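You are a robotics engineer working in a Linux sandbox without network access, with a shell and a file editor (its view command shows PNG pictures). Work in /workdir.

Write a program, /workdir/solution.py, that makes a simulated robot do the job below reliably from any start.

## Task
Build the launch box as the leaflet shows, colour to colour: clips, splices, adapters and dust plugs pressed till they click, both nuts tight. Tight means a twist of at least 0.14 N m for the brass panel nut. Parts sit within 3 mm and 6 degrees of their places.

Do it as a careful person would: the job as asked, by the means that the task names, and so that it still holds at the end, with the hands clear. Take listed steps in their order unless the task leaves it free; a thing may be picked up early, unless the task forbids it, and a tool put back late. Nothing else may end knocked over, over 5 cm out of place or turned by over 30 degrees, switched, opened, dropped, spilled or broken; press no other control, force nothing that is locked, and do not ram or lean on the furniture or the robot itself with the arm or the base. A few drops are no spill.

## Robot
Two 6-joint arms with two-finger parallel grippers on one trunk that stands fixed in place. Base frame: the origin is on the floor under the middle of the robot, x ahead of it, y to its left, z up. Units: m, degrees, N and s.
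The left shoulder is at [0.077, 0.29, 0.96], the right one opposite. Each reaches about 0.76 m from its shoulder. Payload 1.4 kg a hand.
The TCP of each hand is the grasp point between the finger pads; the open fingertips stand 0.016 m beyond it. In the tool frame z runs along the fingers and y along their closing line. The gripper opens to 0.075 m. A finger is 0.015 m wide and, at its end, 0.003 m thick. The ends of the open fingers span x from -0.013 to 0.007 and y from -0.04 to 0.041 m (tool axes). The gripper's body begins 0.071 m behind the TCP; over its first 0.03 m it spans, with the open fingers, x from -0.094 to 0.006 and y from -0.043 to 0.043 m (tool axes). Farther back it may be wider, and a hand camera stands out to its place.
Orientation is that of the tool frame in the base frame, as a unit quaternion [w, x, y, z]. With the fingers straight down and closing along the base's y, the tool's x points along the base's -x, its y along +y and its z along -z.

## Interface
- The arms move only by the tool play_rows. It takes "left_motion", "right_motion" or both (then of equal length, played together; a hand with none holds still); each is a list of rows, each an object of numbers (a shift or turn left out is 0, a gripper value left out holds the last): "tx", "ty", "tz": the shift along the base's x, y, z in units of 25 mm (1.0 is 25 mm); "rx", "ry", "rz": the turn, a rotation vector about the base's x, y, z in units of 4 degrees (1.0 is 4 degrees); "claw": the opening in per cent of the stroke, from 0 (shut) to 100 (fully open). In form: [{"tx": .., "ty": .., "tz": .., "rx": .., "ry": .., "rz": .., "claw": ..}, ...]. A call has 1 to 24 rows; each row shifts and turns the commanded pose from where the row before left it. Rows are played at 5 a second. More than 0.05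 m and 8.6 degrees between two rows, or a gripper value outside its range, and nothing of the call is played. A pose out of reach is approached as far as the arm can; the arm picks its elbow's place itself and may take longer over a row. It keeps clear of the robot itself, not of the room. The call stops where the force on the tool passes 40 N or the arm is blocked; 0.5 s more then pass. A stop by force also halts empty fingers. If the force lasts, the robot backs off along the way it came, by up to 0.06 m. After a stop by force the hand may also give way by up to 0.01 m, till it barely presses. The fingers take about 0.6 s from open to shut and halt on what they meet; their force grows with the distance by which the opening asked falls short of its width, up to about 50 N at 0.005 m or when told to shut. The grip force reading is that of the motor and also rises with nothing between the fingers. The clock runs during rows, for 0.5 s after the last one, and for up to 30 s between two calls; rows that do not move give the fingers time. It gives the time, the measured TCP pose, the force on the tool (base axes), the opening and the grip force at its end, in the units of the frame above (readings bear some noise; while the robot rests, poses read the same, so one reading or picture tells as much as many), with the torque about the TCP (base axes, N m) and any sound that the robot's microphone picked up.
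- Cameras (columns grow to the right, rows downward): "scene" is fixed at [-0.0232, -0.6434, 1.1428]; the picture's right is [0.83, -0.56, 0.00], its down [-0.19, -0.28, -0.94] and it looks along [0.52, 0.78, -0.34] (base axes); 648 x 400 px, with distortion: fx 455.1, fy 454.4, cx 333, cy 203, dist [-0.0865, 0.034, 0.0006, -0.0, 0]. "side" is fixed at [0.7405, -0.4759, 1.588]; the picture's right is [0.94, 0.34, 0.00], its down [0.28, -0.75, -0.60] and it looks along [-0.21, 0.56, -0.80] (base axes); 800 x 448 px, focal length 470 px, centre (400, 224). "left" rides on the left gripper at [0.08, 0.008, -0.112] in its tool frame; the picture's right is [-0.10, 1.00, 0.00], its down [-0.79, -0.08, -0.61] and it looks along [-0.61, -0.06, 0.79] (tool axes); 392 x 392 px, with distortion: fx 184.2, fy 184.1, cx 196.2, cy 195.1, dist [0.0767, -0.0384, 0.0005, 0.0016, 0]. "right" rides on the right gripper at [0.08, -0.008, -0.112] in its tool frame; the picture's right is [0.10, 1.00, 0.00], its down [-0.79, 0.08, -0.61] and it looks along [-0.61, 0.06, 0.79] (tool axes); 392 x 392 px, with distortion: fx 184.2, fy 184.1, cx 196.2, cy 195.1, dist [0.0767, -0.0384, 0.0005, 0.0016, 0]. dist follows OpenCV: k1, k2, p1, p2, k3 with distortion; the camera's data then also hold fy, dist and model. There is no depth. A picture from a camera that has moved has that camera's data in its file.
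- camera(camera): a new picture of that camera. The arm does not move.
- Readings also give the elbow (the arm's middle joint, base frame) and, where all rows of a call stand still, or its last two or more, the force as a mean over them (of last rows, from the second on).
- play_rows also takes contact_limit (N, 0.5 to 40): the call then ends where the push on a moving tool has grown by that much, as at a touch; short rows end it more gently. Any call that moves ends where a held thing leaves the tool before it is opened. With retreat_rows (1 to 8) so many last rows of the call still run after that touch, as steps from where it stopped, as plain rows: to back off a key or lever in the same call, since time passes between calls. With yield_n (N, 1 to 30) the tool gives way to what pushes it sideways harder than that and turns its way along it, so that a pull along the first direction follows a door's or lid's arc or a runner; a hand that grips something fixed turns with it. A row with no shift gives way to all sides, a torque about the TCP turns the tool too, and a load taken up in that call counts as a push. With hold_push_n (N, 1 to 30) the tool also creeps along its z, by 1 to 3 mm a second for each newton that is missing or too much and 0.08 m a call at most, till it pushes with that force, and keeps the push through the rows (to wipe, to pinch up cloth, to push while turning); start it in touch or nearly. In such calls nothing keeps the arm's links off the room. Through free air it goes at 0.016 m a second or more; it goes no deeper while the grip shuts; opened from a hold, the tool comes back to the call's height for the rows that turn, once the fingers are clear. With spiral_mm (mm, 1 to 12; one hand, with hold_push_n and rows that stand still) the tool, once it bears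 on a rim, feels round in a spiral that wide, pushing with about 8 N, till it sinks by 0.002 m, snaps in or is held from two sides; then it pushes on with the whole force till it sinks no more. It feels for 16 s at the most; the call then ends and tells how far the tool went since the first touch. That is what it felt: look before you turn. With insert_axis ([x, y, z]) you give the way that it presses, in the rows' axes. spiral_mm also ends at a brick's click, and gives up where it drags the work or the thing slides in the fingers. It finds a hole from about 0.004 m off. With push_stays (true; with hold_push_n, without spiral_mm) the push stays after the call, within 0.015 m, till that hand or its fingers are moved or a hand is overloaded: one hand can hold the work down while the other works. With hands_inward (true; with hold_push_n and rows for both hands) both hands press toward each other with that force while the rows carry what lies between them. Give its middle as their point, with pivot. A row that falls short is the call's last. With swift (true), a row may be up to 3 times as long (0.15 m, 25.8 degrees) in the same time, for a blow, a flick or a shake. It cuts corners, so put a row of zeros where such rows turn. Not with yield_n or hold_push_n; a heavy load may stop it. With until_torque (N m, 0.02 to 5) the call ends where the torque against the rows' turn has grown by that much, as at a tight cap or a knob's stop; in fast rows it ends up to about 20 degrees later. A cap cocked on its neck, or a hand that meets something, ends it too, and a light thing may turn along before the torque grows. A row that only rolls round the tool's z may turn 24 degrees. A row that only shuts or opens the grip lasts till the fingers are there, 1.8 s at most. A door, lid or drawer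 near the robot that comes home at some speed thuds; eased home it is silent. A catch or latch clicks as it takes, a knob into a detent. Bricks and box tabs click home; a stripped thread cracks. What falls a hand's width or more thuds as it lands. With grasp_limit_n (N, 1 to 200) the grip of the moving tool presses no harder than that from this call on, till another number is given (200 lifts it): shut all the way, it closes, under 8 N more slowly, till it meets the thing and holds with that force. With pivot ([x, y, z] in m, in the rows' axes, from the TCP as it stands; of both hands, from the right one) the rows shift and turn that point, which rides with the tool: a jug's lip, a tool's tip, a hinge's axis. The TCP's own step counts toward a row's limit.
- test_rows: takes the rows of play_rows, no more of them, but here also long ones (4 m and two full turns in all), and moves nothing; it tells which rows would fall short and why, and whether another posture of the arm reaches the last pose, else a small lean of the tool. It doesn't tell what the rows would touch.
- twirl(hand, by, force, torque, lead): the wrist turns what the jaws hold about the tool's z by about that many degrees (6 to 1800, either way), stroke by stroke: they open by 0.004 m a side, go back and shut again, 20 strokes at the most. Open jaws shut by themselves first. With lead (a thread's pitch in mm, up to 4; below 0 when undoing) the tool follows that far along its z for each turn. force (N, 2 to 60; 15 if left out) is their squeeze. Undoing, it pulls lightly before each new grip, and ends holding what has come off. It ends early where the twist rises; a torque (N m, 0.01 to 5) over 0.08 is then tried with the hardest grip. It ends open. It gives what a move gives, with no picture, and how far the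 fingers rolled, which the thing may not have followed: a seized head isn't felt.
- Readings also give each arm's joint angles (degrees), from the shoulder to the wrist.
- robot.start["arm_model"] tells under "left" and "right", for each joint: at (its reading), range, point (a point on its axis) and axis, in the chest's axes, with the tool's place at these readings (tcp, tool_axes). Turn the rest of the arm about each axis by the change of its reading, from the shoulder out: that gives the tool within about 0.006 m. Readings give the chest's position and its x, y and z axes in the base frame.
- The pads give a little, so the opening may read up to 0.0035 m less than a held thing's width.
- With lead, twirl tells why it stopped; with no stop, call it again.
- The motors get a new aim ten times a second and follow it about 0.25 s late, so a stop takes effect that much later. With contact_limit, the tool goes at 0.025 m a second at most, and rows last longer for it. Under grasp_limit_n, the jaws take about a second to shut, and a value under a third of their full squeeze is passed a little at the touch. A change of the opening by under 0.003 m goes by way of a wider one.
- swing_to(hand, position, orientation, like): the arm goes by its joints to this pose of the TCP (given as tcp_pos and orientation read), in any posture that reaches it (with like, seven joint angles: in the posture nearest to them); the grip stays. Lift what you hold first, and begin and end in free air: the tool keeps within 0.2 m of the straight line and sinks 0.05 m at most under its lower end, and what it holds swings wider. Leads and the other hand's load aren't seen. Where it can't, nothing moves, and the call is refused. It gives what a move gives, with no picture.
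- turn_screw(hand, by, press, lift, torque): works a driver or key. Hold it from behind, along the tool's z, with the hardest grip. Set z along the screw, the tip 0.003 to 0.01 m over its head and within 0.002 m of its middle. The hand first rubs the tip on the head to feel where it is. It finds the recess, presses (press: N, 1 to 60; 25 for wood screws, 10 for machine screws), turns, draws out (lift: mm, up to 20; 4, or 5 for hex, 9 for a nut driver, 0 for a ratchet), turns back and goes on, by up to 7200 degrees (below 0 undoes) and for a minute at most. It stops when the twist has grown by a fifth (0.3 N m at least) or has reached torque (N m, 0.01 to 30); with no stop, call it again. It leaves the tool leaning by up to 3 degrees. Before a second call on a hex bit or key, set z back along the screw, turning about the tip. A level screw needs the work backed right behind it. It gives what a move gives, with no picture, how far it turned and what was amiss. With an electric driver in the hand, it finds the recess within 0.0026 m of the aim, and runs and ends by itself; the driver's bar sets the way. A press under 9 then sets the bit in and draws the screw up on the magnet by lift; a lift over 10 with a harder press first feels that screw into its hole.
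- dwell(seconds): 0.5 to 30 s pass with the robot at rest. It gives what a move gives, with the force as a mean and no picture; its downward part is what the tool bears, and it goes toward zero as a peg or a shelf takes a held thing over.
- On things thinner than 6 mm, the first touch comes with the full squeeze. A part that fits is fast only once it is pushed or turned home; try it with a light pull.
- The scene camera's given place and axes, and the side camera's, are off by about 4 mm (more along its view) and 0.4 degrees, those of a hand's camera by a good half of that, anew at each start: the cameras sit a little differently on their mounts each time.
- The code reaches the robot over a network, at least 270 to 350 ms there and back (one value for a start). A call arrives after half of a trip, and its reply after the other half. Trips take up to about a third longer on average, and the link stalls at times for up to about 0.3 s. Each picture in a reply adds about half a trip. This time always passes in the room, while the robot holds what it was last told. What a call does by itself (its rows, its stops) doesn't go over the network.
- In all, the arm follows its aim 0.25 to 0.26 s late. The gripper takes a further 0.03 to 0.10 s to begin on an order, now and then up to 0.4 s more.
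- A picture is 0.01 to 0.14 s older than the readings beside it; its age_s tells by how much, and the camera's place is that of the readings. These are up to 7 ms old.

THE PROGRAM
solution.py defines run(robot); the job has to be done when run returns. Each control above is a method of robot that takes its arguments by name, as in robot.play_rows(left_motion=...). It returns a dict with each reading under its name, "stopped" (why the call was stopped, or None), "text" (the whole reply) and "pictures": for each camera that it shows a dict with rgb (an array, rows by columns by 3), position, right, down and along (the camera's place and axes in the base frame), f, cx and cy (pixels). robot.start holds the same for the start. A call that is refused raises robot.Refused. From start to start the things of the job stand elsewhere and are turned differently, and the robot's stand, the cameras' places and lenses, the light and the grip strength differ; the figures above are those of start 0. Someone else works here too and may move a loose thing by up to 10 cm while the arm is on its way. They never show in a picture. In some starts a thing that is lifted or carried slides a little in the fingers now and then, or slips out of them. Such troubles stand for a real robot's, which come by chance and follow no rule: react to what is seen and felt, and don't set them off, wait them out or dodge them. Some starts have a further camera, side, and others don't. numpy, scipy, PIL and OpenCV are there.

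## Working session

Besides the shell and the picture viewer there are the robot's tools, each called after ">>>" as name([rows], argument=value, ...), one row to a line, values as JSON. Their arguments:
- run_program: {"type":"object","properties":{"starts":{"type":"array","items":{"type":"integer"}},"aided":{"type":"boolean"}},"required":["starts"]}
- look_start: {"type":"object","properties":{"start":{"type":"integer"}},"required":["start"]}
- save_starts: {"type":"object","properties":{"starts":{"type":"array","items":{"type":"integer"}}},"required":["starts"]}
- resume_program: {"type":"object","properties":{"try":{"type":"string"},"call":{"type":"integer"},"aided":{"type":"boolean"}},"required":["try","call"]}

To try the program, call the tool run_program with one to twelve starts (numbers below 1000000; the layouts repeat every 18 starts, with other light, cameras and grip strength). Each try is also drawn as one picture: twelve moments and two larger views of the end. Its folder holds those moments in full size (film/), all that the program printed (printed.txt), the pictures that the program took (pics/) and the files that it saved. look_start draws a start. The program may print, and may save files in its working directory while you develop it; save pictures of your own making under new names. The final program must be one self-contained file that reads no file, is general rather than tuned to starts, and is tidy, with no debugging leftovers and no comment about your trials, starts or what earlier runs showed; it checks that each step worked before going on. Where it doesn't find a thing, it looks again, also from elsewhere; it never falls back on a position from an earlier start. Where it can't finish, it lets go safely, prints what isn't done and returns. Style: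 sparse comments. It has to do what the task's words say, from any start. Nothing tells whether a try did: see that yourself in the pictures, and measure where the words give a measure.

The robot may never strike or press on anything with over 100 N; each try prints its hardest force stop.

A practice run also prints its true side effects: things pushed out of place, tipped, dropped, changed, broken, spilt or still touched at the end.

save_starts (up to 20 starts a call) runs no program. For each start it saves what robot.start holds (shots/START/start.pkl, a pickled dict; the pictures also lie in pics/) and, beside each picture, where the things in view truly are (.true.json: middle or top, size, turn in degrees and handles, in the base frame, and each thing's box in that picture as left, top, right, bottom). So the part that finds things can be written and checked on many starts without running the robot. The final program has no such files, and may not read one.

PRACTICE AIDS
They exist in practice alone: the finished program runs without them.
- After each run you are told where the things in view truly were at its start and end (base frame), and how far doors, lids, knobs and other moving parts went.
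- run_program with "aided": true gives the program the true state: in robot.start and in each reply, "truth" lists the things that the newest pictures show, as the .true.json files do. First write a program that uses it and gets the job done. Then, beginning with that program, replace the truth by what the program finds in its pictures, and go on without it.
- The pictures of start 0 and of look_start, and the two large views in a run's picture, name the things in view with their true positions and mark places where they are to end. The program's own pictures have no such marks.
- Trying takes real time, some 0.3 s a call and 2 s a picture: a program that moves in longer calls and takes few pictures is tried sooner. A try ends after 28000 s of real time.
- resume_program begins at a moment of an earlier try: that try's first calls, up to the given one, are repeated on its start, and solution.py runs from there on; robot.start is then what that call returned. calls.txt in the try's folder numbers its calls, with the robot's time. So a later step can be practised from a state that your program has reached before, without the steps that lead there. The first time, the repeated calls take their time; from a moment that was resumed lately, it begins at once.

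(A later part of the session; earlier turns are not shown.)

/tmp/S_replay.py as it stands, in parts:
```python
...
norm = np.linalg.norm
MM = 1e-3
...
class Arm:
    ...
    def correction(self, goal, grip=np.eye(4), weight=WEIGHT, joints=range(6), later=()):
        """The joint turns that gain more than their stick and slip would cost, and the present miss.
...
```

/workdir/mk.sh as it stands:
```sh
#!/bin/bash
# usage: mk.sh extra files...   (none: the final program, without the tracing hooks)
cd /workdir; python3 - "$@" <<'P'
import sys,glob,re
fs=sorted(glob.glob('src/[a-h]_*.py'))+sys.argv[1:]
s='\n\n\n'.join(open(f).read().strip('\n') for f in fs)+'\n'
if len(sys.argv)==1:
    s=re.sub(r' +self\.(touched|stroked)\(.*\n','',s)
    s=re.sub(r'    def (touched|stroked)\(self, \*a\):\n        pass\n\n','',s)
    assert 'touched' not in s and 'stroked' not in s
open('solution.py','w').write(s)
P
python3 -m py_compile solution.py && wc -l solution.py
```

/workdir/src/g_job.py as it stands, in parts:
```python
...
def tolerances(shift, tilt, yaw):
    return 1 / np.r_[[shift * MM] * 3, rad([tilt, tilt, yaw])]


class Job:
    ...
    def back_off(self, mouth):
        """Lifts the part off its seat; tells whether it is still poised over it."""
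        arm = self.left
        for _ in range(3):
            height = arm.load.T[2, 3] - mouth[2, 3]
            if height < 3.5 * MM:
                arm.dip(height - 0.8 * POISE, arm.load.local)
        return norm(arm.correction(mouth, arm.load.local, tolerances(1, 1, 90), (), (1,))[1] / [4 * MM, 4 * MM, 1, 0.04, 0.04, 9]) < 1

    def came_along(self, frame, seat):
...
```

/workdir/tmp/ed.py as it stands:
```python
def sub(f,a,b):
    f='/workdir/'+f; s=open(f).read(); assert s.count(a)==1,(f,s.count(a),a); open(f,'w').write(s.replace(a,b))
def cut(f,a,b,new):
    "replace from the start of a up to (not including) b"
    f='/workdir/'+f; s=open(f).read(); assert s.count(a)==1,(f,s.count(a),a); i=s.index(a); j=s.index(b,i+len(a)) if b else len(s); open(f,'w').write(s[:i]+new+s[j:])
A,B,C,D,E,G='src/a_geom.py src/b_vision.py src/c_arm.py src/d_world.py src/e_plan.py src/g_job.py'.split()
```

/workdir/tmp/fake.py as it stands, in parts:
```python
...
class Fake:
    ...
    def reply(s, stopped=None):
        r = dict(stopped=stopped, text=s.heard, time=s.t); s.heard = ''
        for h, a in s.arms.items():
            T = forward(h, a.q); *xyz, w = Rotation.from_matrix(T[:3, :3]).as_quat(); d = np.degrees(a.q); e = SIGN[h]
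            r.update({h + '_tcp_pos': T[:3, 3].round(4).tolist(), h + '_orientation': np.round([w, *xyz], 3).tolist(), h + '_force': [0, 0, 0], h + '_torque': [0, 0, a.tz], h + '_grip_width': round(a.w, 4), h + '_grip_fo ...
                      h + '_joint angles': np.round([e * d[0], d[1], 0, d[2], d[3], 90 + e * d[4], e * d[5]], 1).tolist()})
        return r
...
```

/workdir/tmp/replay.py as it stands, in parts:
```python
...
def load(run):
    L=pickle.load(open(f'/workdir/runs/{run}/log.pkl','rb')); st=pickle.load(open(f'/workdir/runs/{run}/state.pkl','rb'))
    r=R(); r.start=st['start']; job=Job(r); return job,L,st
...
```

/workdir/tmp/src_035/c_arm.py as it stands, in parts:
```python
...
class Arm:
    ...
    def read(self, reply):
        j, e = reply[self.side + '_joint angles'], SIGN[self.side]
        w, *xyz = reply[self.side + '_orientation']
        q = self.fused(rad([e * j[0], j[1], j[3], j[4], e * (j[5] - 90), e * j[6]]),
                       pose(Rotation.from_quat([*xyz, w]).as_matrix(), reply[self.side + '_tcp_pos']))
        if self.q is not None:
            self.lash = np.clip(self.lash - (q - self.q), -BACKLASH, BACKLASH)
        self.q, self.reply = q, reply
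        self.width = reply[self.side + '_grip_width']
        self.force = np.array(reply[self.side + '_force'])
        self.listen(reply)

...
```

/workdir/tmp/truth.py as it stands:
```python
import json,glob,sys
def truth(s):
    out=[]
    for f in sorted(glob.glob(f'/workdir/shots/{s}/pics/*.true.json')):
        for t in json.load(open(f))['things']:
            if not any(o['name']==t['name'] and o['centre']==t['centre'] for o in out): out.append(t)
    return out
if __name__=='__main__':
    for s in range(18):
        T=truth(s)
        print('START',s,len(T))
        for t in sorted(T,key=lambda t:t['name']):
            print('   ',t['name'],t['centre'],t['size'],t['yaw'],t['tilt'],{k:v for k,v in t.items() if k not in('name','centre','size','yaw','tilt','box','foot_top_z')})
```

```bash
cd /workdir; grep -E "stroke|tighten" /tmp/f6.txt | tail -14 | cut -c1-120; grep -n "tight" tmp/fake.py | head; grep -h -E "stroke" -A1 runs/035_start*/trace.txt | grep -B1 -E "^ *[0-9]+ #" | grep stroke | awk '{print $2,$4,$6}' | tr '\n' ';'; cd tmp; cat > e3.py <<'E'
from ed import *
sub(C, "        self.force = np.array(reply[self.side + '_force'])\n", "")
sub(G, """        return norm(arm.correction(mouth, arm.load.local, tolerances(1, 1, 90), (), (1,))[1] / [4 * MM, 4 * MM, 1, 0.04, 0.04, 9]) < 1
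""", """        miss = arm.correction(mouth, arm.load.local, tolerances(1, 1, 90), (), (1,))[1]
        return norm(miss / [4 * MM, 4 * MM, 1, 0.04, 0.04, 9]) < 1
""")
E
python3 e3.py; echo "Arm.force = property(lambda a: np.array(a.reply[a.side + '_force']))" >> dev.py
```

```text
         stroke 194 total 580 Tz 0.05 F [0 0 0] 
         stroke 193 total 773 Tz 0.05 F [0 0 0] 
         stroke 194 total 967 Tz 0.05 F [0 0 0] 
         stroke 186 total 1154 Tz 0.33 F [0 0 0] 
         stroke 6 total 1160 Tz 0.33 F [0 0 0] 
  947 #565  tighten nut 2
         stroke 193 total 193 Tz 0.05 F [0 0 0] 
         stroke 193 total 386 Tz 0.05 F [0 0 0] 
         stroke 193 total 578 Tz 0.05 F [0 0 0] 
         stroke 193 total 771 Tz 0.05 F [0 0 0] 
         stroke 192 total 963 Tz 0.05 F [0 0 0] 
         stroke 193 total 1156 Tz 0.05 F [0 0 0] 
         stroke 141 total 1297 Tz 0.33 F [0 0 0] 
         stroke 6 total 1302 Tz 0.33 F [0 0 0] 
142:            if until_torque and a.tz > .3 and not getattr(a, 'tight', 0): a.tight = 1; return s.reply('torque')
143:        a.tight = 0
174:        print('FAKE', n, 'sim %.0f' % r.t, 'real %.0f' % (time.time() - t0), 'pics', r.pics, 'fitted', sum(t.on is not None for t in r.things), 'tight', [t.turn >= 1530 for t in r.things if t.kind == 'nut'], 'hits', sorted({e for e in r.events if not e.startswith('fitted') and 'table' not in e}))
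37 1570 0.37;37 1618 0.30;38 1577 0.27;38 1584 0.31;37 1573 0.43;37 1586 0.40;38 1570 0.28;39 1587 0.37;36 1609 0.36;37 1591 0.26;39 1573 0.30;36 1725 0.30;38 1584 0.33;38 1579 0.34;37 1625 0.28;36 1690 0.43;37 1577 0.26;37 1625 0.32;36 1621 0.31;38 1567 0.37;35 1580 0.47;37 1587 0.29;38 1581 0.31;39 1585 0.31;
```

```bash
cd /workdir; ./mk.sh tmp/dev.py tmp/w.py; rm -rf tmp/src_036; cp -r src tmp/src_036
```

```text
2733 solution.py
```

>>> run_program(starts=[135,153,56,58,59,62,64,66,68,88,79,101], aided=true)

```text
start 135: the program ran to its end; ended at 2110 s after 1352 calls; force stops 0; side effects: none; picture: runs/036_start135/film.png
truly, at the start (base frame, m): launch case middle [0.552, 0.169, 0.769], turned -91.0 degrees; yellow launch spool middle [0.514, 0.467, 0.753], turned -14.0 degrees; orange launch spool middle [0.414, 0.471, 0.753], turned -16.0 degrees; port panel middle [0.742, 0.482, 0.754], turned -91.0 degrees; hub clip middle [0.639, 0.336, 0.746], turned 86.0 degrees; hub clip middle [0.701, 0.243, 0.746], turned 23.0 degrees; mechanical splice middle [0.697, 0.271, 0.743], turned -36.0 degrees; mechanical splice middle [0.451, 0.23, 0.743], turned -103.0 degrees; brass panel nut middle [0.415, -0.066, 0.749], turned -17.0 degrees; brass panel nut middle [0.468, 0.005, 0.749], turned -102.0 degrees; blue panel adapter middle [0.398, -0.017, 0.753], turned 25.0 degrees; blue dust plug middle [0.658, 0.128, 0.75], turned -91.0 degrees; green panel adapter middle [0.397, -0.18, 0.753], turned -52.0 degrees; green dust plug middle [0.731, -0.085, 0.75], turned -109.0 degrees; beige panel adapter middle [0.671, -0.117, 0.753], turned -170.0 degrees; beige dust plug middle [0.727, 0.005, 0.75], turned 53.0 degrees
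truly, at the end (base frame, m): launch case middle [0.446, 0.3, 0.769], turned 86.0 degrees; yellow launch spool middle [0.419, 0.255, 0.757], turned -67.0 degrees; port panel middle [0.446, 0.299, 0.804], turned 86.0 degrees; hub clip middle [0.419, 0.256, 0.777], turned -36.0 degrees; hub clip middle [0.426, 0.348, 0.777], turned -38.0 degrees; mechanical splice middle [0.485, 0.333, 0.76], turned 86.0 degrees; brass panel nut middle [0.467, 0.387, 0.802], turned 9.0 degrees; brass panel nut middle [0.454, 0.211, 0.802], turned -90.0 degrees; blue panel adapter middle [0.48, 0.243, 0.794], turned -95.0 degrees; blue dust plug middle [0.48, 0.243, 0.81], turned 87.0 degrees; green panel adapter middle [0.482, 0.279, 0.794], turned 85.0 degrees; green dust plug middle [0.482, 0.279, 0.81], turned -94.0 degrees; beige panel adapter middle [0.485, 0.314, 0.794], turned 86.0 degrees; beige dust plug middle [0.485, 0.314, 0.81], turned -94.0 degrees; teal panel adapter middle [0.487, 0.35, 0.794], turned -95.0 degrees; teal dust plug middle [0.487, 0.35, 0.81], turned 85.0 degrees
troubles 0 last teal dust plug

start 153: the program ran to its end; ended at 2265 s after 1452 calls; force stops 0; side effects: none; picture: runs/036_start153/film.png
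truly, at the start (base frame, m): launch case middle [0.552, 0.17, 0.769], turned -91.0 degrees; yellow launch spool middle [0.514, 0.467, 0.753], turned -14.0 degrees; orange launch spool middle [0.414, 0.471, 0.753], turned -16.0 degrees; port panel middle [0.742, 0.483, 0.754], turned -91.0 degrees; hub clip middle [0.639, 0.336, 0.746], turned 86.0 degrees; hub clip middle [0.701, 0.243, 0.746], turned 23.0 degrees; mechanical splice middle [0.697, 0.271, 0.743], turned -36.0 degrees; mechanical splice middle [0.451, 0.23, 0.743], turned -103.0 degrees; brass panel nut middle [0.415, -0.066, 0.749], turned -17.0 degrees; brass panel nut middle [0.468, 0.005, 0.749], turned -102.0 degrees; blue panel adapter middle [0.398, -0.017, 0.753], turned 25.0 degrees; blue dust plug middle [0.658, 0.128, 0.75], turned -91.0 degrees; green panel adapter middle [0.397, -0.18, 0.753], turned -52.0 degrees; green dust plug middle [0.731, -0.085, 0.75], turned -109.0 degrees; beige panel adapter middle [0.671, -0.117, 0.753], turned -170.0 degrees; beige dust plug middle [0.727, 0.005, 0.75], turned 53.0 degrees
truly, at the end (base frame, m): launch case middle [0.462, 0.305, 0.769], turned 88.0 degrees; yellow launch spool middle [0.437, 0.26, 0.757], turned -133.0 degrees; orange launch spool middle [0.439, 0.352, 0.757], turned -148.0 degrees; port panel middle [0.462, 0.305, 0.804], turned 88.0 degrees; hub clip middle [0.437, 0.259, 0.777], turned 41.0 degrees; hub clip middle [0.44, 0.351, 0.777], turned -27.0 degrees; mechanical splice middle [0.5, 0.339, 0.76], turned 88.0 degrees; mechanical splice middle [0.497, 0.267, 0.76], turned 89.0 degrees; brass panel nut middle [0.479, 0.392, 0.802], turned 14.0 degrees; brass panel nut middle [0.474, 0.216, 0.802], turned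 -83.0 degrees; blue panel adapter middle [0.498, 0.25, 0.794], turned -92.0 degrees; blue dust plug middle [0.498, 0.25, 0.81], turned 87.0 degrees; green panel adapter middle [0.499, 0.286, 0.794], turned -93.0 degrees; green dust plug middle [0.499, 0.286, 0.81], turned -91.0 degrees; beige panel adapter middle [0.5, 0.322, 0.794], turned -92.0 degrees; beige dust plug middle [0.5, 0.322, 0.81], turned 88.0 degrees
troubles 2 last teal dust plug

start 56: the program ran to its end; ended at 2172 s after 1401 calls; force stops 0; side effects: none; picture: runs/036_start56/film.png
truly, at the start (base frame, m): launch case middle [0.551, 0.071, 0.769], turned 2.0 degrees; yellow launch spool middle [0.404, 0.229, 0.753], turned 57.0 degrees; orange launch spool middle [0.39, 0.122, 0.753], turned 104.0 degrees; port panel middle [0.535, 0.314, 0.754], turned -94.0 degrees; hub clip middle [0.395, 0.039, 0.746], turned -119.0 degrees; hub clip middle [0.325, 0.111, 0.746], turned -178.0 degrees; mechanical splice middle [0.429, -0.042, 0.743], turned -83.0 degrees; mechanical splice middle [0.535, -0.051, 0.743], turned -159.0 degrees; brass panel nut middle [0.615, -0.097, 0.749], turned 140.0 degrees; brass panel nut middle [0.407, -0.187, 0.749], turned -49.0 degrees; blue panel adapter middle [0.392, -0.319, 0.753], turned 72.0 degrees; blue dust plug middle [0.637, -0.216, 0.75], turned -139.0 degrees; green panel adapter middle [0.505, -0.396, 0.753], turned 102.0 degrees; green dust plug middle [0.428, -0.139, 0.75], turned 100.0 degrees; beige panel adapter middle [0.365, -0.244, 0.753], turned 136.0 degrees; beige dust plug middle [0.395, -0.366, 0.75], turned 57.0 degrees
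truly, at the end (base frame, m): launch case middle [0.387, 0.466, 0.769], turned 90.0 degrees; yellow launch spool middle [0.364, 0.42, 0.757], turned 15.0 degrees; orange launch spool middle [0.363, 0.512, 0.757], turned 131.0 degrees; port panel middle [0.387, 0.466, 0.804], turned 91.0 degrees; hub clip middle [0.363, 0.512, 0.777], turned 103.0 degrees; hub clip middle [0.364, 0.42, 0.777], turned 143.0 degrees; mechanical splice middle [0.424, 0.43, 0.76], turned 91.0 degrees; mechanical splice middle [0.423, 0.502, 0.76], turned -89.0 degrees; brass panel nut middle [0.401, 0.554, 0.802], turned 11.0 degrees; brass panel nut middle [0.402, 0.378, 0.802], turned 38.0 degrees; blue panel adapter middle [0.426, 0.412, 0.794], turned -89.0 degrees; blue dust plug middle [0.426, 0.412, 0.81], turned 90.0 degrees; green panel adapter middle [0.425, 0.448, 0.794], turned 91.0 degrees; green dust plug middle [0.425, 0.448, 0.81], turned -90.0 degrees; beige panel adapter middle [0.425, 0.484, 0.794], turned -89.0 degrees; beige dust plug middle [0.425, 0.484, 0.81], turned 91.0 degrees
troubles 4 last teal dust plug

start 58: the program ran to its end; ended at 2191 s after 1387 calls; force stops 0; side effects: none; picture: runs/036_start58/film.png
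truly, at the start (base frame, m): launch case middle [0.533, 0.165, 0.769], turned 64.0 degrees; yellow launch spool middle [0.41, 0.503, 0.753], turned -47.0 degrees; orange launch spool middle [0.388, 0.345, 0.753], turned -89.0 degrees; port panel middle [0.581, 0.413, 0.754], turned -159.0 degrees; hub clip middle [0.35, 0.426, 0.746], turned 37.0 degrees; hub clip middle [0.37, -0.058, 0.746], turned 74.0 degrees; mechanical splice middle [0.363, 0.257, 0.743], turned 145.0 degrees; mechanical splice middle [0.436, -0.042, 0.743], turned -73.0 degrees; brass panel nut middle [0.394, -0.005, 0.749], turned -80.0 degrees; brass panel nut middle [0.651, -0.174, 0.749], turned -45.0 degrees; blue panel adapter middle [0.431, -0.207, 0.753], turned -176.0 degrees; blue dust plug middle [0.345, 0.003, 0.75], turned 23.0 degrees; green panel adapter middle [0.439, -0.164, 0.753], turned -172.0 degrees; green dust plug middle [0.689, -0.178, 0.75], turned -97.0 degrees; beige panel adapter middle [0.503, -0.209, 0.753], turned 62.0 degrees; beige dust plug middle [0.551, -0.063, 0.757], turned 100.0 degrees
truly, at the end (base frame, m): launch case middle [0.433, 0.261, 0.769], turned 98.0 degrees; yellow launch spool middle [0.417, 0.212, 0.757], turned -99.0 degrees; orange launch spool middle [0.403, 0.303, 0.757], turned -50.0 degrees; port panel middle [0.434, 0.261, 0.804], turned 99.0 degrees; hub clip middle [0.416, 0.212, 0.777], turned -83.0 degrees; hub clip middle [0.403, 0.303, 0.777], turned 124.0 degrees; mechanical splice middle [0.474, 0.23, 0.76], turned -82.0 degrees; mechanical splice middle [0.464, 0.302, 0.76], turned 99.0 degrees; brass panel nut middle [0.46, 0.176, 0.802], turned -69.0 degrees; brass panel nut middle [0.434, 0.35, 0.802], turned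 166.0 degrees; blue panel adapter middle [0.479, 0.213, 0.794], turned 99.0 degrees; blue dust plug middle [0.479, 0.213, 0.81], turned -81.0 degrees; green panel adapter middle [0.474, 0.248, 0.794], turned -81.0 degrees; green dust plug middle [0.474, 0.248, 0.81], turned -80.0 degrees; beige panel adapter middle [0.469, 0.284, 0.794], turned 99.0 degrees; beige dust plug middle [0.469, 0.284, 0.81], turned -81.0 degrees
troubles 0 last teal dust plug

start 59: the program ran to its end; ended at 2299 s after 1421 calls; force stops 0; side effects: none; picture: runs/036_start59/film.png
truly, at the start (base frame, m): launch case middle [0.546, 0.114, 0.769], turned -89.0 degrees; yellow launch spool middle [0.397, 0.496, 0.753], turned -15.0 degrees; orange launch spool middle [0.396, 0.193, 0.753], turned -174.0 degrees; port panel middle [0.577, 0.442, 0.754], turned -139.0 degrees; hub clip middle [0.368, -0.023, 0.746], turned 45.0 degrees; hub clip middle [0.406, 0.267, 0.746], turned -17.0 degrees; mechanical splice middle [0.492, -0.155, 0.743], turned -85.0 degrees; mechanical splice middle [0.654, 0.294, 0.743], turned -112.0 degrees; brass panel nut middle [0.396, -0.272, 0.749], turned 100.0 degrees; brass panel nut middle [0.657, -0.241, 0.749], turned -27.0 degrees; blue panel adapter middle [0.656, -0.041, 0.753], turned 132.0 degrees; blue dust plug middle [0.443, -0.198, 0.75], turned -178.0 degrees; green panel adapter middle [0.469, -0.044, 0.753], turned 18.0 degrees; green dust plug middle [0.392, -0.064, 0.75], turned 75.0 degrees; beige panel adapter middle [0.462, -0.086, 0.753], turned 160.0 degrees; beige dust plug middle [0.642, -0.14, 0.75], turned 150.0 degrees
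truly, at the end (base frame, m): launch case middle [0.453, 0.347, 0.769], turned -82.0 degrees; yellow launch spool middle [0.471, 0.395, 0.757], turned 150.0 degrees; orange launch spool middle [0.483, 0.304, 0.757], turned -122.0 degrees; port panel middle [0.452, 0.347, 0.804], turned -83.0 degrees; hub clip middle [0.482, 0.304, 0.777], turned 99.0 degrees; hub clip middle [0.47, 0.395, 0.777], turned 38.0 degrees; mechanical splice middle [0.412, 0.378, 0.76], turned -83.0 degrees; mechanical splice middle [0.422, 0.306, 0.76], turned 98.0 degrees; brass panel nut middle [0.427, 0.432, 0.802], turned 23.0 degrees; brass panel nut middle [0.45, 0.258, 0.802], turned 92.0 degrees; blue panel adapter middle [0.408, 0.396, 0.794], turned -83.0 degrees; blue dust plug middle [0.408, 0.396, 0.81], turned -83.0 degrees; green panel adapter middle [0.413, 0.36, 0.794], turned 96.0 degrees; green dust plug middle [0.413, 0.36, 0.81], turned -82.0 degrees; beige panel adapter middle [0.417, 0.324, 0.794], turned 97.0 degrees; beige dust plug middle [0.417, 0.324, 0.81], turned 98.0 degrees
troubles 1 last teal dust plug

start 62: the program ran to its end; ended at 2197 s after 1412 calls; force stops 0; side effects: none; picture: runs/036_start62/film.png
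truly, at the start (base frame, m): launch case middle [0.539, 0.146, 0.769], turned 172.0 degrees; yellow launch spool middle [0.422, 0.287, 0.753], turned -55.0 degrees; orange launch spool middle [0.342, 0.411, 0.753], turned 0.0 degrees; port panel middle [0.51, 0.422, 0.754], turned -178.0 degrees; hub clip middle [0.336, -0.033, 0.746], turned -28.0 degrees; hub clip middle [0.456, -0.004, 0.746], turned 0.0 degrees; mechanical splice middle [0.344, 0.132, 0.743], turned 33.0 degrees; mechanical splice middle [0.448, -0.265, 0.743], turned -165.0 degrees; brass panel nut middle [0.358, -0.103, 0.749], turned 173.0 degrees; brass panel nut middle [0.596, -0.162, 0.749], turned -102.0 degrees; blue panel adapter middle [0.38, 0.214, 0.753], turned -138.0 degrees; blue dust plug middle [0.381, -0.034, 0.75], turned 67.0 degrees; green panel adapter middle [0.566, 0.009, 0.753], turned -170.0 degrees; green dust plug middle [0.298, -0.094, 0.75], turned -167.0 degrees; beige panel adapter middle [0.634, -0.094, 0.753], turned 116.0 degrees; beige dust plug middle [0.493, 0.005, 0.75], turned 69.0 degrees
truly, at the end (base frame, m): launch case middle [0.478, 0.229, 0.769], turned -94.0 degrees; yellow launch spool middle [0.506, 0.273, 0.757], turned -58.0 degrees; orange launch spool middle [0.499, 0.181, 0.757], turned -24.0 degrees; port panel middle [0.478, 0.23, 0.804], turned -94.0 degrees; hub clip middle [0.506, 0.273, 0.777], turned 20.0 degrees; hub clip middle [0.499, 0.181, 0.777], turned 44.0 degrees; mechanical splice middle [0.445, 0.268, 0.76], turned -93.0 degrees; mechanical splice middle [0.44, 0.196, 0.76], turned -94.0 degrees; brass panel nut middle [0.471, 0.318, 0.802], turned -136.0 degrees; brass panel nut middle [0.458, 0.142, 0.802],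 turned -23.0 degrees; blue panel adapter middle [0.444, 0.287, 0.794], turned -93.0 degrees; blue dust plug middle [0.444, 0.287, 0.81], turned -94.0 degrees; green panel adapter middle [0.441, 0.251, 0.794], turned -93.0 degrees; green dust plug middle [0.441, 0.251, 0.81], turned -95.0 degrees; beige panel adapter middle [0.438, 0.215, 0.794], turned 85.0 degrees; beige dust plug middle [0.438, 0.215, 0.81], turned -94.0 degrees
troubles 4 last teal dust plug

start 64: the program ran to its end; ended at 3872 s after 2223 calls; force stops 1, the hardest at 40 N; side effects: none; picture: runs/036_start64/film.png
truly, at the start (base frame, m): launch case middle [0.493, 0.204, 0.769], turned 91.0 degrees; yellow launch spool middle [0.429, 0.589, 0.753], turned 175.0 degrees; orange launch spool middle [0.374, 0.364, 0.753], turned -128.0 degrees; port panel middle [0.558, 0.411, 0.754], turned -3.0 degrees; hub clip middle [0.305, 0.307, 0.746], turned -1.0 degrees; hub clip middle [0.376, 0.221, 0.746], turned -62.0 degrees; mechanical splice middle [0.434, -0.064, 0.743], turned 128.0 degrees; mechanical splice middle [0.603, 0.213, 0.743], turned 140.0 degrees; brass panel nut middle [0.331, 0.059, 0.749], turned 21.0 degrees; brass panel nut middle [0.358, 0.274, 0.749], turned 28.0 degrees; blue panel adapter middle [0.628, -0.011, 0.753], turned 164.0 degrees; blue dust plug middle [0.501, -0.018, 0.757], turned -85.0 degrees; green panel adapter middle [0.529, -0.21, 0.753], turned -180.0 degrees; green dust plug middle [0.53, -0.138, 0.75], turned -104.0 degrees; beige panel adapter middle [0.597, 0.067, 0.753], turned -168.0 degrees; beige dust plug middle [0.459, -0.149, 0.75], turned -142.0 degrees
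truly, at the end (base frame, m): launch case middle [0.48, 0.209, 0.769], turned -87.0 degrees; yellow launch spool middle [0.502, 0.256, 0.757], turned -133.0 degrees; orange launch spool middle [0.507, 0.164, 0.757], turned 101.0 degrees; port panel middle [0.48, 0.208, 0.804], turned -87.0 degrees; hub clip middle [0.502, 0.256, 0.777], turned 75.0 degrees; hub clip middle [0.506, 0.164, 0.777], turned -127.0 degrees; mechanical splice middle [0.446, 0.171, 0.76], turned 93.0 degrees; mechanical splice middle [0.442, 0.243, 0.76], turned -86.0 degrees; brass panel nut middle [0.471, 0.12, 0.802], turned 111.0 degrees; brass panel nut middle [0.461, 0.296, 0.802], turned -178.0 degrees; blue panel adapter middle [0.44, 0.26, 0.794], turned -87.0 degrees; blue dust plug middle [0.44, 0.26, 0.81], turned 91.0 degrees; green panel adapter middle [0.441, 0.224, 0.794], turned -88.0 degrees; green dust plug middle [0.441, 0.224, 0.81], turned -87.0 degrees; beige panel adapter middle [0.443, 0.188, 0.794], turned 93.0 degrees; beige dust plug middle [0.443, 0.188, 0.81], turned -87.0 degrees
troubles 13 last teal dust plug

start 66: the program ran to its end; ended at 2193 s after 1410 calls; force stops 0; side effects: none; picture: runs/036_start66/film.png
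truly, at the start (base frame, m): launch case middle [0.543, -0.053, 0.769], turned -88.0 degrees; yellow launch spool middle [0.466, 0.258, 0.753], turned 67.0 degrees; orange launch spool middle [0.424, 0.153, 0.753], turned 1.0 degrees; port panel middle [0.631, 0.211, 0.754], turned -93.0 degrees; hub clip middle [0.434, -0.196, 0.746], turned 129.0 degrees; hub clip middle [0.656, -0.102, 0.746], turned -20.0 degrees; mechanical splice middle [0.413, -0.03, 0.743], turned -43.0 degrees; mechanical splice middle [0.638, -0.221, 0.743], turned -17.0 degrees; brass panel nut middle [0.526, -0.423, 0.749], turned -49.0 degrees; brass panel nut middle [0.39, -0.401, 0.749], turned -115.0 degrees; blue panel adapter middle [0.392, -0.314, 0.753], turned 48.0 degrees; blue dust plug middle [0.558, -0.21, 0.757], turned -172.0 degrees; green panel adapter middle [0.626, -0.295, 0.753], turned 11.0 degrees; green dust plug middle [0.448, -0.388, 0.75], turned -169.0 degrees; beige panel adapter middle [0.456, -0.271, 0.753], turned 38.0 degrees; beige dust plug middle [0.441, -0.329, 0.75], turned -41.0 degrees
truly, at the end (base frame, m): launch case middle [0.46, 0.426, 0.769], turned -73.0 degrees; orange launch spool middle [0.497, 0.389, 0.757], turned 91.0 degrees; port panel middle [0.46, 0.426, 0.804], turned -73.0 degrees; hub clip middle [0.469, 0.477, 0.777], turned -135.0 degrees; hub clip middle [0.496, 0.389, 0.777], turned -105.0 degrees; mechanical splice middle [0.415, 0.45, 0.76], turned 107.0 degrees; mechanical splice middle [0.436, 0.381, 0.76], turned -72.0 degrees; brass panel nut middle [0.472, 0.337, 0.802], turned 92.0 degrees; brass panel nut middle [0.42, 0.506, 0.802], turned -13.0 degrees; blue panel adapter middle [0.408, 0.467, 0.794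], turned -73.0 degrees; blue dust plug middle [0.408, 0.467, 0.81], turned 107.0 degrees; green panel adapter middle [0.418, 0.432, 0.794], turned -73.0 degrees; green dust plug middle [0.418, 0.432, 0.81], turned 107.0 degrees; beige panel adapter middle [0.428, 0.398, 0.794], turned 106.0 degrees; beige dust plug middle [0.428, 0.398, 0.81], turned -74.0 degrees; teal panel adapter middle [0.439, 0.363, 0.794], turned -73.0 degrees
troubles 2 last teal dust plug

start 68: the program ran to its end; ended at 2379 s after 1494 calls; force stops 0; side effects: none; picture: runs/036_start68/film.png
truly, at the start (base frame, m): launch case middle [0.549, 0.152, 0.769], turned -90.0 degrees; yellow launch spool middle [0.429, 0.45, 0.753], turned -3.0 degrees; orange launch spool middle [0.371, 0.336, 0.753], turned -88.0 degrees; port panel middle [0.595, 0.452, 0.754], turned -52.0 degrees; hub clip middle [0.425, 0.219, 0.746], turned 79.0 degrees; hub clip middle [0.343, 0.076, 0.746], turned 23.0 degrees; mechanical splice middle [0.52, -0.018, 0.749], turned -98.0 degrees; mechanical splice middle [0.688, 0.028, 0.743], turned 44.0 degrees; brass panel nut middle [0.439, -0.047, 0.749], turned 94.0 degrees; brass panel nut middle [0.474, -0.16, 0.749], turned 66.0 degrees; blue panel adapter middle [0.438, 0.007, 0.753], turned 15.0 degrees; blue dust plug middle [0.374, 0.029, 0.75], turned 95.0 degrees; green panel adapter middle [0.396, -0.039, 0.753], turned 93.0 degrees; green dust plug middle [0.708, 0.202, 0.75], turned -10.0 degrees; beige panel adapter middle [0.42, -0.103, 0.753], turned 125.0 degrees; beige dust plug middle [0.639, 0.017, 0.75], turned 51.0 degrees
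truly, at the end (base frame, m): launch case middle [0.462, 0.249, 0.769], turned -105.0 degrees; yellow launch spool middle [0.498, 0.287, 0.757], turned 156.0 degrees; orange launch spool middle [0.473, 0.198, 0.757], turned 135.0 degrees; port panel middle [0.463, 0.248, 0.804], turned -106.0 degrees; hub clip middle [0.498, 0.287, 0.777], turned -119.0 degrees; hub clip middle [0.473, 0.198, 0.777], turned -28.0 degrees; mechanical splice middle [0.437, 0.293, 0.76], turned 76.0 degrees; mechanical splice middle [0.418, 0.223, 0.76], turned -106.0 degrees; brass panel nut middle [0.472, 0.337, 0.802], turned -38.0 degrees; brass panel nut middle [0.425, 0.167, 0.802], turned -175.0 degrees; blue panel adapter middle [0.441, 0.31, 0.794], turned 73.0 degrees; blue dust plug middle [0.441, 0.31, 0.81], turned -105.0 degrees; green panel adapter middle [0.431, 0.276, 0.794], turned -106.0 degrees; green dust plug middle [0.431, 0.276, 0.81], turned 74.0 degrees; beige panel adapter middle [0.421, 0.241, 0.794], turned 74.0 degrees; beige dust plug middle [0.421, 0.241, 0.81], turned -106.0 degrees
troubles 3 last teal dust plug

start 88: the program ran to its end; ended at 2505 s after 1622 calls; force stops 0; side effects: none; picture: runs/036_start88/film.png
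truly, at the start (base frame, m): launch case middle [0.631, 0.035, 0.769], turned -78.0 degrees; yellow launch spool middle [0.436, 0.131, 0.753], turned 2.0 degrees; orange launch spool middle [0.419, 0.431, 0.753], turned -77.0 degrees; port panel middle [0.615, 0.263, 0.754], turned -171.0 degrees; hub clip middle [0.381, 0.228, 0.746], turned -62.0 degrees; hub clip middle [0.464, 0.066, 0.746], turned -34.0 degrees; mechanical splice middle [0.511, 0.125, 0.743], turned 129.0 degrees; mechanical splice middle [0.635, -0.173, 0.743], turned 109.0 degrees; brass panel nut middle [0.73, -0.178, 0.749], turned 74.0 degrees; brass panel nut middle [0.487, -0.025, 0.749], turned -9.0 degrees; blue panel adapter middle [0.432, -0.078, 0.753], turned 59.0 degrees; blue dust plug middle [0.58, -0.323, 0.75], turned 77.0 degrees; green panel adapter middle [0.414, -0.146, 0.753], turned 40.0 degrees; green dust plug middle [0.414, 0.071, 0.75], turned 79.0 degrees; beige panel adapter middle [0.547, -0.346, 0.753], turned 67.0 degrees; beige dust plug middle [0.374, -0.223, 0.75], turned -96.0 degrees
truly, at the end (base frame, m): launch case middle [0.456, 0.431, 0.769], turned -71.0 degrees; yellow launch spool middle [0.464, 0.482, 0.757], turned 122.0 degrees; orange launch spool middle [0.494, 0.396, 0.757], turned -78.0 degrees; port panel middle [0.456, 0.431, 0.804], turned -71.0 degrees; hub clip middle [0.463, 0.482, 0.777], turned 50.0 degrees; hub clip middle [0.494, 0.395, 0.777], turned 15.0 degrees; mechanical splice middle [0.41, 0.453, 0.76], turned -71.0 degrees; mechanical splice middle [0.434, 0.385, 0.76], turned 109.0 degrees; brass panel nut middle [0.472, 0.343, 0.802], turned -97.0 degrees; brass panel nut middle [0.414, 0.509, 0.802], turned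 -124.0 degrees; blue panel adapter middle [0.403, 0.469, 0.794], turned 109.0 degrees; blue dust plug middle [0.403, 0.469, 0.81], turned -71.0 degrees; green panel adapter middle [0.414, 0.435, 0.794], turned 110.0 degrees; green dust plug middle [0.414, 0.435, 0.81], turned -72.0 degrees; beige panel adapter middle [0.426, 0.401, 0.794], turned 108.0 degrees; beige dust plug middle [0.426, 0.401, 0.81], turned -72.0 degrees
troubles 8 last teal dust plug

start 79: the program ran to its end; ended at 2011 s after 1356 calls; force stops 0; side effects: none; picture: runs/036_start79/film.png
truly, at the start (base frame, m): launch case middle [0.502, 0.205, 0.769], turned -89.0 degrees; yellow launch spool middle [0.43, 0.647, 0.753], turned -122.0 degrees; orange launch spool middle [0.361, 0.471, 0.753], turned -97.0 degrees; port panel middle [0.551, 0.442, 0.754], turned -5.0 degrees; hub clip middle [0.363, 0.256, 0.746], turned 40.0 degrees; hub clip middle [0.664, 0.217, 0.746], turned 31.0 degrees; mechanical splice middle [0.665, 0.222, 0.756], turned 119.0 degrees; mechanical splice middle [0.596, -0.039, 0.743], turned 151.0 degrees; brass panel nut middle [0.4, -0.072, 0.749], turned -35.0 degrees; brass panel nut middle [0.407, -0.172, 0.749], turned -106.0 degrees; blue panel adapter middle [0.369, -0.024, 0.753], turned -95.0 degrees; blue dust plug middle [0.684, 0.073, 0.75], turned 165.0 degrees; green panel adapter middle [0.368, 0.065, 0.753], turned -82.0 degrees; green dust plug middle [0.507, 0.057, 0.75], turned 160.0 degrees; beige panel adapter middle [0.613, -0.105, 0.753], turned 135.0 degrees; beige dust plug middle [0.61, 0.331, 0.75], turned -160.0 degrees
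truly, at the end (base frame, m): launch case middle [0.481, 0.232, 0.769], turned -89.0 degrees; yellow launch spool middle [0.505, 0.278, 0.757], turned 89.0 degrees; orange launch spool middle [0.507, 0.187, 0.757], turned -125.0 degrees; port panel middle [0.48, 0.233, 0.804], turned -89.0 degrees; hub clip middle [0.504, 0.279, 0.777], turned 111.0 degrees; hub clip middle [0.506, 0.187, 0.777], turned -78.0 degrees; mechanical splice middle [0.444, 0.267, 0.76], turned -89.0 degrees; mechanical splice middle [0.446, 0.195, 0.76], turned 90.0 degrees; brass panel nut middle [0.465, 0.32, 0.802], turned -17.0 degrees; brass panel nut middle [0.469, 0.144, 0.802], turned -143.0 degrees; blue panel adapter middle [0.441, 0.286, 0.794], turned 91.0 degrees; blue dust plug middle [0.441, 0.286, 0.81], turned -89.0 degrees; green panel adapter middle [0.442, 0.25, 0.794], turned 91.0 degrees; green dust plug middle [0.442, 0.25, 0.81], turned -89.0 degrees; beige panel adapter middle [0.443, 0.214, 0.794], turned 91.0 degrees; beige dust plug middle [0.443, 0.214, 0.81], turned 91.0 degrees
troubles 3 last teal dust plug

start 101: the program ran to its end; ended at 2280 s after 1393 calls; force stops 0; side effects: none; picture: runs/036_start101/film.png
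truly, at the start (base frame, m): launch case middle [0.555, 0.11, 0.769], turned -90.0 degrees; yellow launch spool middle [0.445, 0.325, 0.753], turned 44.0 degrees; orange launch spool middle [0.458, 0.443, 0.753], turned -75.0 degrees; port panel middle [0.604, 0.369, 0.754], turned 92.0 degrees; hub clip middle [0.451, -0.103, 0.746], turned -180.0 degrees; hub clip middle [0.71, 0.063, 0.746], turned -91.0 degrees; mechanical splice middle [0.416, 0.238, 0.743], turned 2.0 degrees; mechanical splice middle [0.445, 0.103, 0.743], turned 133.0 degrees; brass panel nut middle [0.4, 0.14, 0.749], turned -2.0 degrees; brass panel nut middle [0.478, -0.251, 0.749], turned -60.0 degrees; blue panel adapter middle [0.682, -0.08, 0.753], turned 31.0 degrees; blue dust plug middle [0.368, -0.166, 0.75], turned 40.0 degrees; green panel adapter middle [0.689, 0.115, 0.753], turned 119.0 degrees; green dust plug middle [0.699, -0.124, 0.75], turned -5.0 degrees; beige panel adapter middle [0.467, -0.193, 0.753], turned -19.0 degrees; beige dust plug middle [0.434, -0.042, 0.75], turned 4.0 degrees
truly, at the end (base frame, m): launch case middle [0.448, 0.291, 0.769], turned 91.0 degrees; yellow launch spool middle [0.424, 0.245, 0.757], turned -68.0 degrees; orange launch spool middle [0.423, 0.337, 0.757], turned -120.0 degrees; port panel middle [0.447, 0.291, 0.804], turned 91.0 degrees; hub clip middle [0.424, 0.244, 0.777], turned -153.0 degrees; hub clip middle [0.423, 0.336, 0.777], turned 1.0 degrees; mechanical splice middle [0.484, 0.255, 0.76], turned -90.0 degrees; mechanical splice middle [0.483, 0.327, 0.76], turned -89.0 degrees; brass panel nut middle [0.463, 0.203, 0.802], turned 81.0 degrees; brass panel nut middle [0.46, 0.379, 0.802], turned 28.0 degrees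; blue panel adapter middle [0.486, 0.238, 0.794], turned -89.0 degrees; blue dust plug middle [0.486, 0.238, 0.81], turned -89.0 degrees; green panel adapter middle [0.485, 0.274, 0.794], turned 90.0 degrees; green dust plug middle [0.485, 0.274, 0.81], turned -90.0 degrees; beige panel adapter middle [0.485, 0.31, 0.794], turned -89.0 degrees; beige dust plug middle [0.485, 0.31, 0.81], turned 92.0 degrees
troubles 2 last teal dust plug
```

```bash
cd /workdir; for d in runs/036_*; do echo "== $d"; grep -cE "Not done|ENOUGH|Traceback" $d/trace.txt; tail -n 2 $d/trace.txt | cut -c1-150; done; grep -B1 -E "Trying again|Giving up|Not done|ENOUGH|Traceback|CAME|slid|  !.*(force|thud|crack|pop)" runs/036_start64/trace.txt | cut -c1-135
```

```text
== runs/036_start101
0
  ! 1388 play_rows None ['heard: snap']
END t 2279 calls 1393 cpu 70 pics 324
== runs/036_start135
0
  ! 1347 play_rows None ['heard: snap']
END t 2110 calls 1352 cpu 64 pics 309
== runs/036_start153
0
  ! 1447 play_rows None ['heard: snap']
END t 2265 calls 1452 cpu 68 pics 330
== runs/036_start56
0
  ! 1396 play_rows None ['heard: snap']
END t 2172 calls 1401 cpu 66 pics 330
== runs/036_start58
0
  ! 1382 play_rows None ['heard: snap']
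END t 2191 calls 1387 cpu 62 pics 328
== runs/036_start59
0
  ! 1416 play_rows None ['heard: snap']
END t 2299 calls 1421 cpu 84 pics 329
== runs/036_start62
0
  ! 1407 play_rows None ['heard: snap']
END t 2197 calls 1412 cpu 69 pics 343
== runs/036_start64
1
ENOUGH
END t 3871 calls 2223 cpu 136 pics 742
== runs/036_start66
0
  ! 1405 play_rows None ['heard: snap']
END t 2193 calls 1410 cpu 66 pics 334
== runs/036_start68
0
  ! 1489 play_rows None ['heard: snap']
END t 2378 calls 1494 cpu 72 pics 358
== runs/036_start79
0
  ! 1351 play_rows None ['heard: snap']
END t 2010 calls 1356 cpu 64 pics 316
== runs/036_start88
0
  ! 1617 play_rows None ['heard: snap']
END t 2505 calls 1622 cpu 76 pics 407
  366 #231  take left clip/1(367,223,0.0 y2 t0) G(c6.6 p0 o40)
Trying again: the clip is not where it was.
--
  523 #341   take left splice/7(427,-63,0.0 y128 t90) G(c12.3 p43 o57)
  ! 355 play_rows stopped in row 1 (left hand): the force on the tool passed its limit at 40 N (the readings are from after the stop); 
Trying again: the left arm stopped: stopped in row 1 (left hand): the force on the tool passed its limit at 40 N (the readings are from
--
  563 #366   take right splice/7(433,-67,0.0 y153 t90) G(c40.9 p28 o55)
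Trying again: the fingers have missed the splice.
--
  610 #389   take left splice/7(423,-58,0.0 y156 t90) G(c17.5 p43 o50)
Trying again: the splice is not where it was.
--
            weak panel 0.00 pic 368
Trying again: no loose plug of that colour is to be seen.
--
            weak panel 0.00 pic 409
Trying again: no loose plug of that colour is to be seen.
--
            weak panel 0.00 pic 451
Trying again: no loose plug of that colour is to be seen.
--
            weak panel 0.00 pic 514
Trying again: no loose plug of that colour is to be seen.
--
            weak panel 0.00 pic 555
Trying again: no loose plug of that colour is to be seen.
--
            weak panel 0.00 pic 593
Trying again: no loose plug of that colour is to be seen.
--
            weak panel 0.00 pic 657
Trying again: no loose plug of that colour is to be seen.
--
            weak panel 0.00 pic 699
Trying again: no loose plug of that colour is to be seen.
--
            weak panel 0.00 pic 740
Trying again: no loose plug of that colour is to be seen.
 3871 #2223 do teal dust plug
ENOUGH
```

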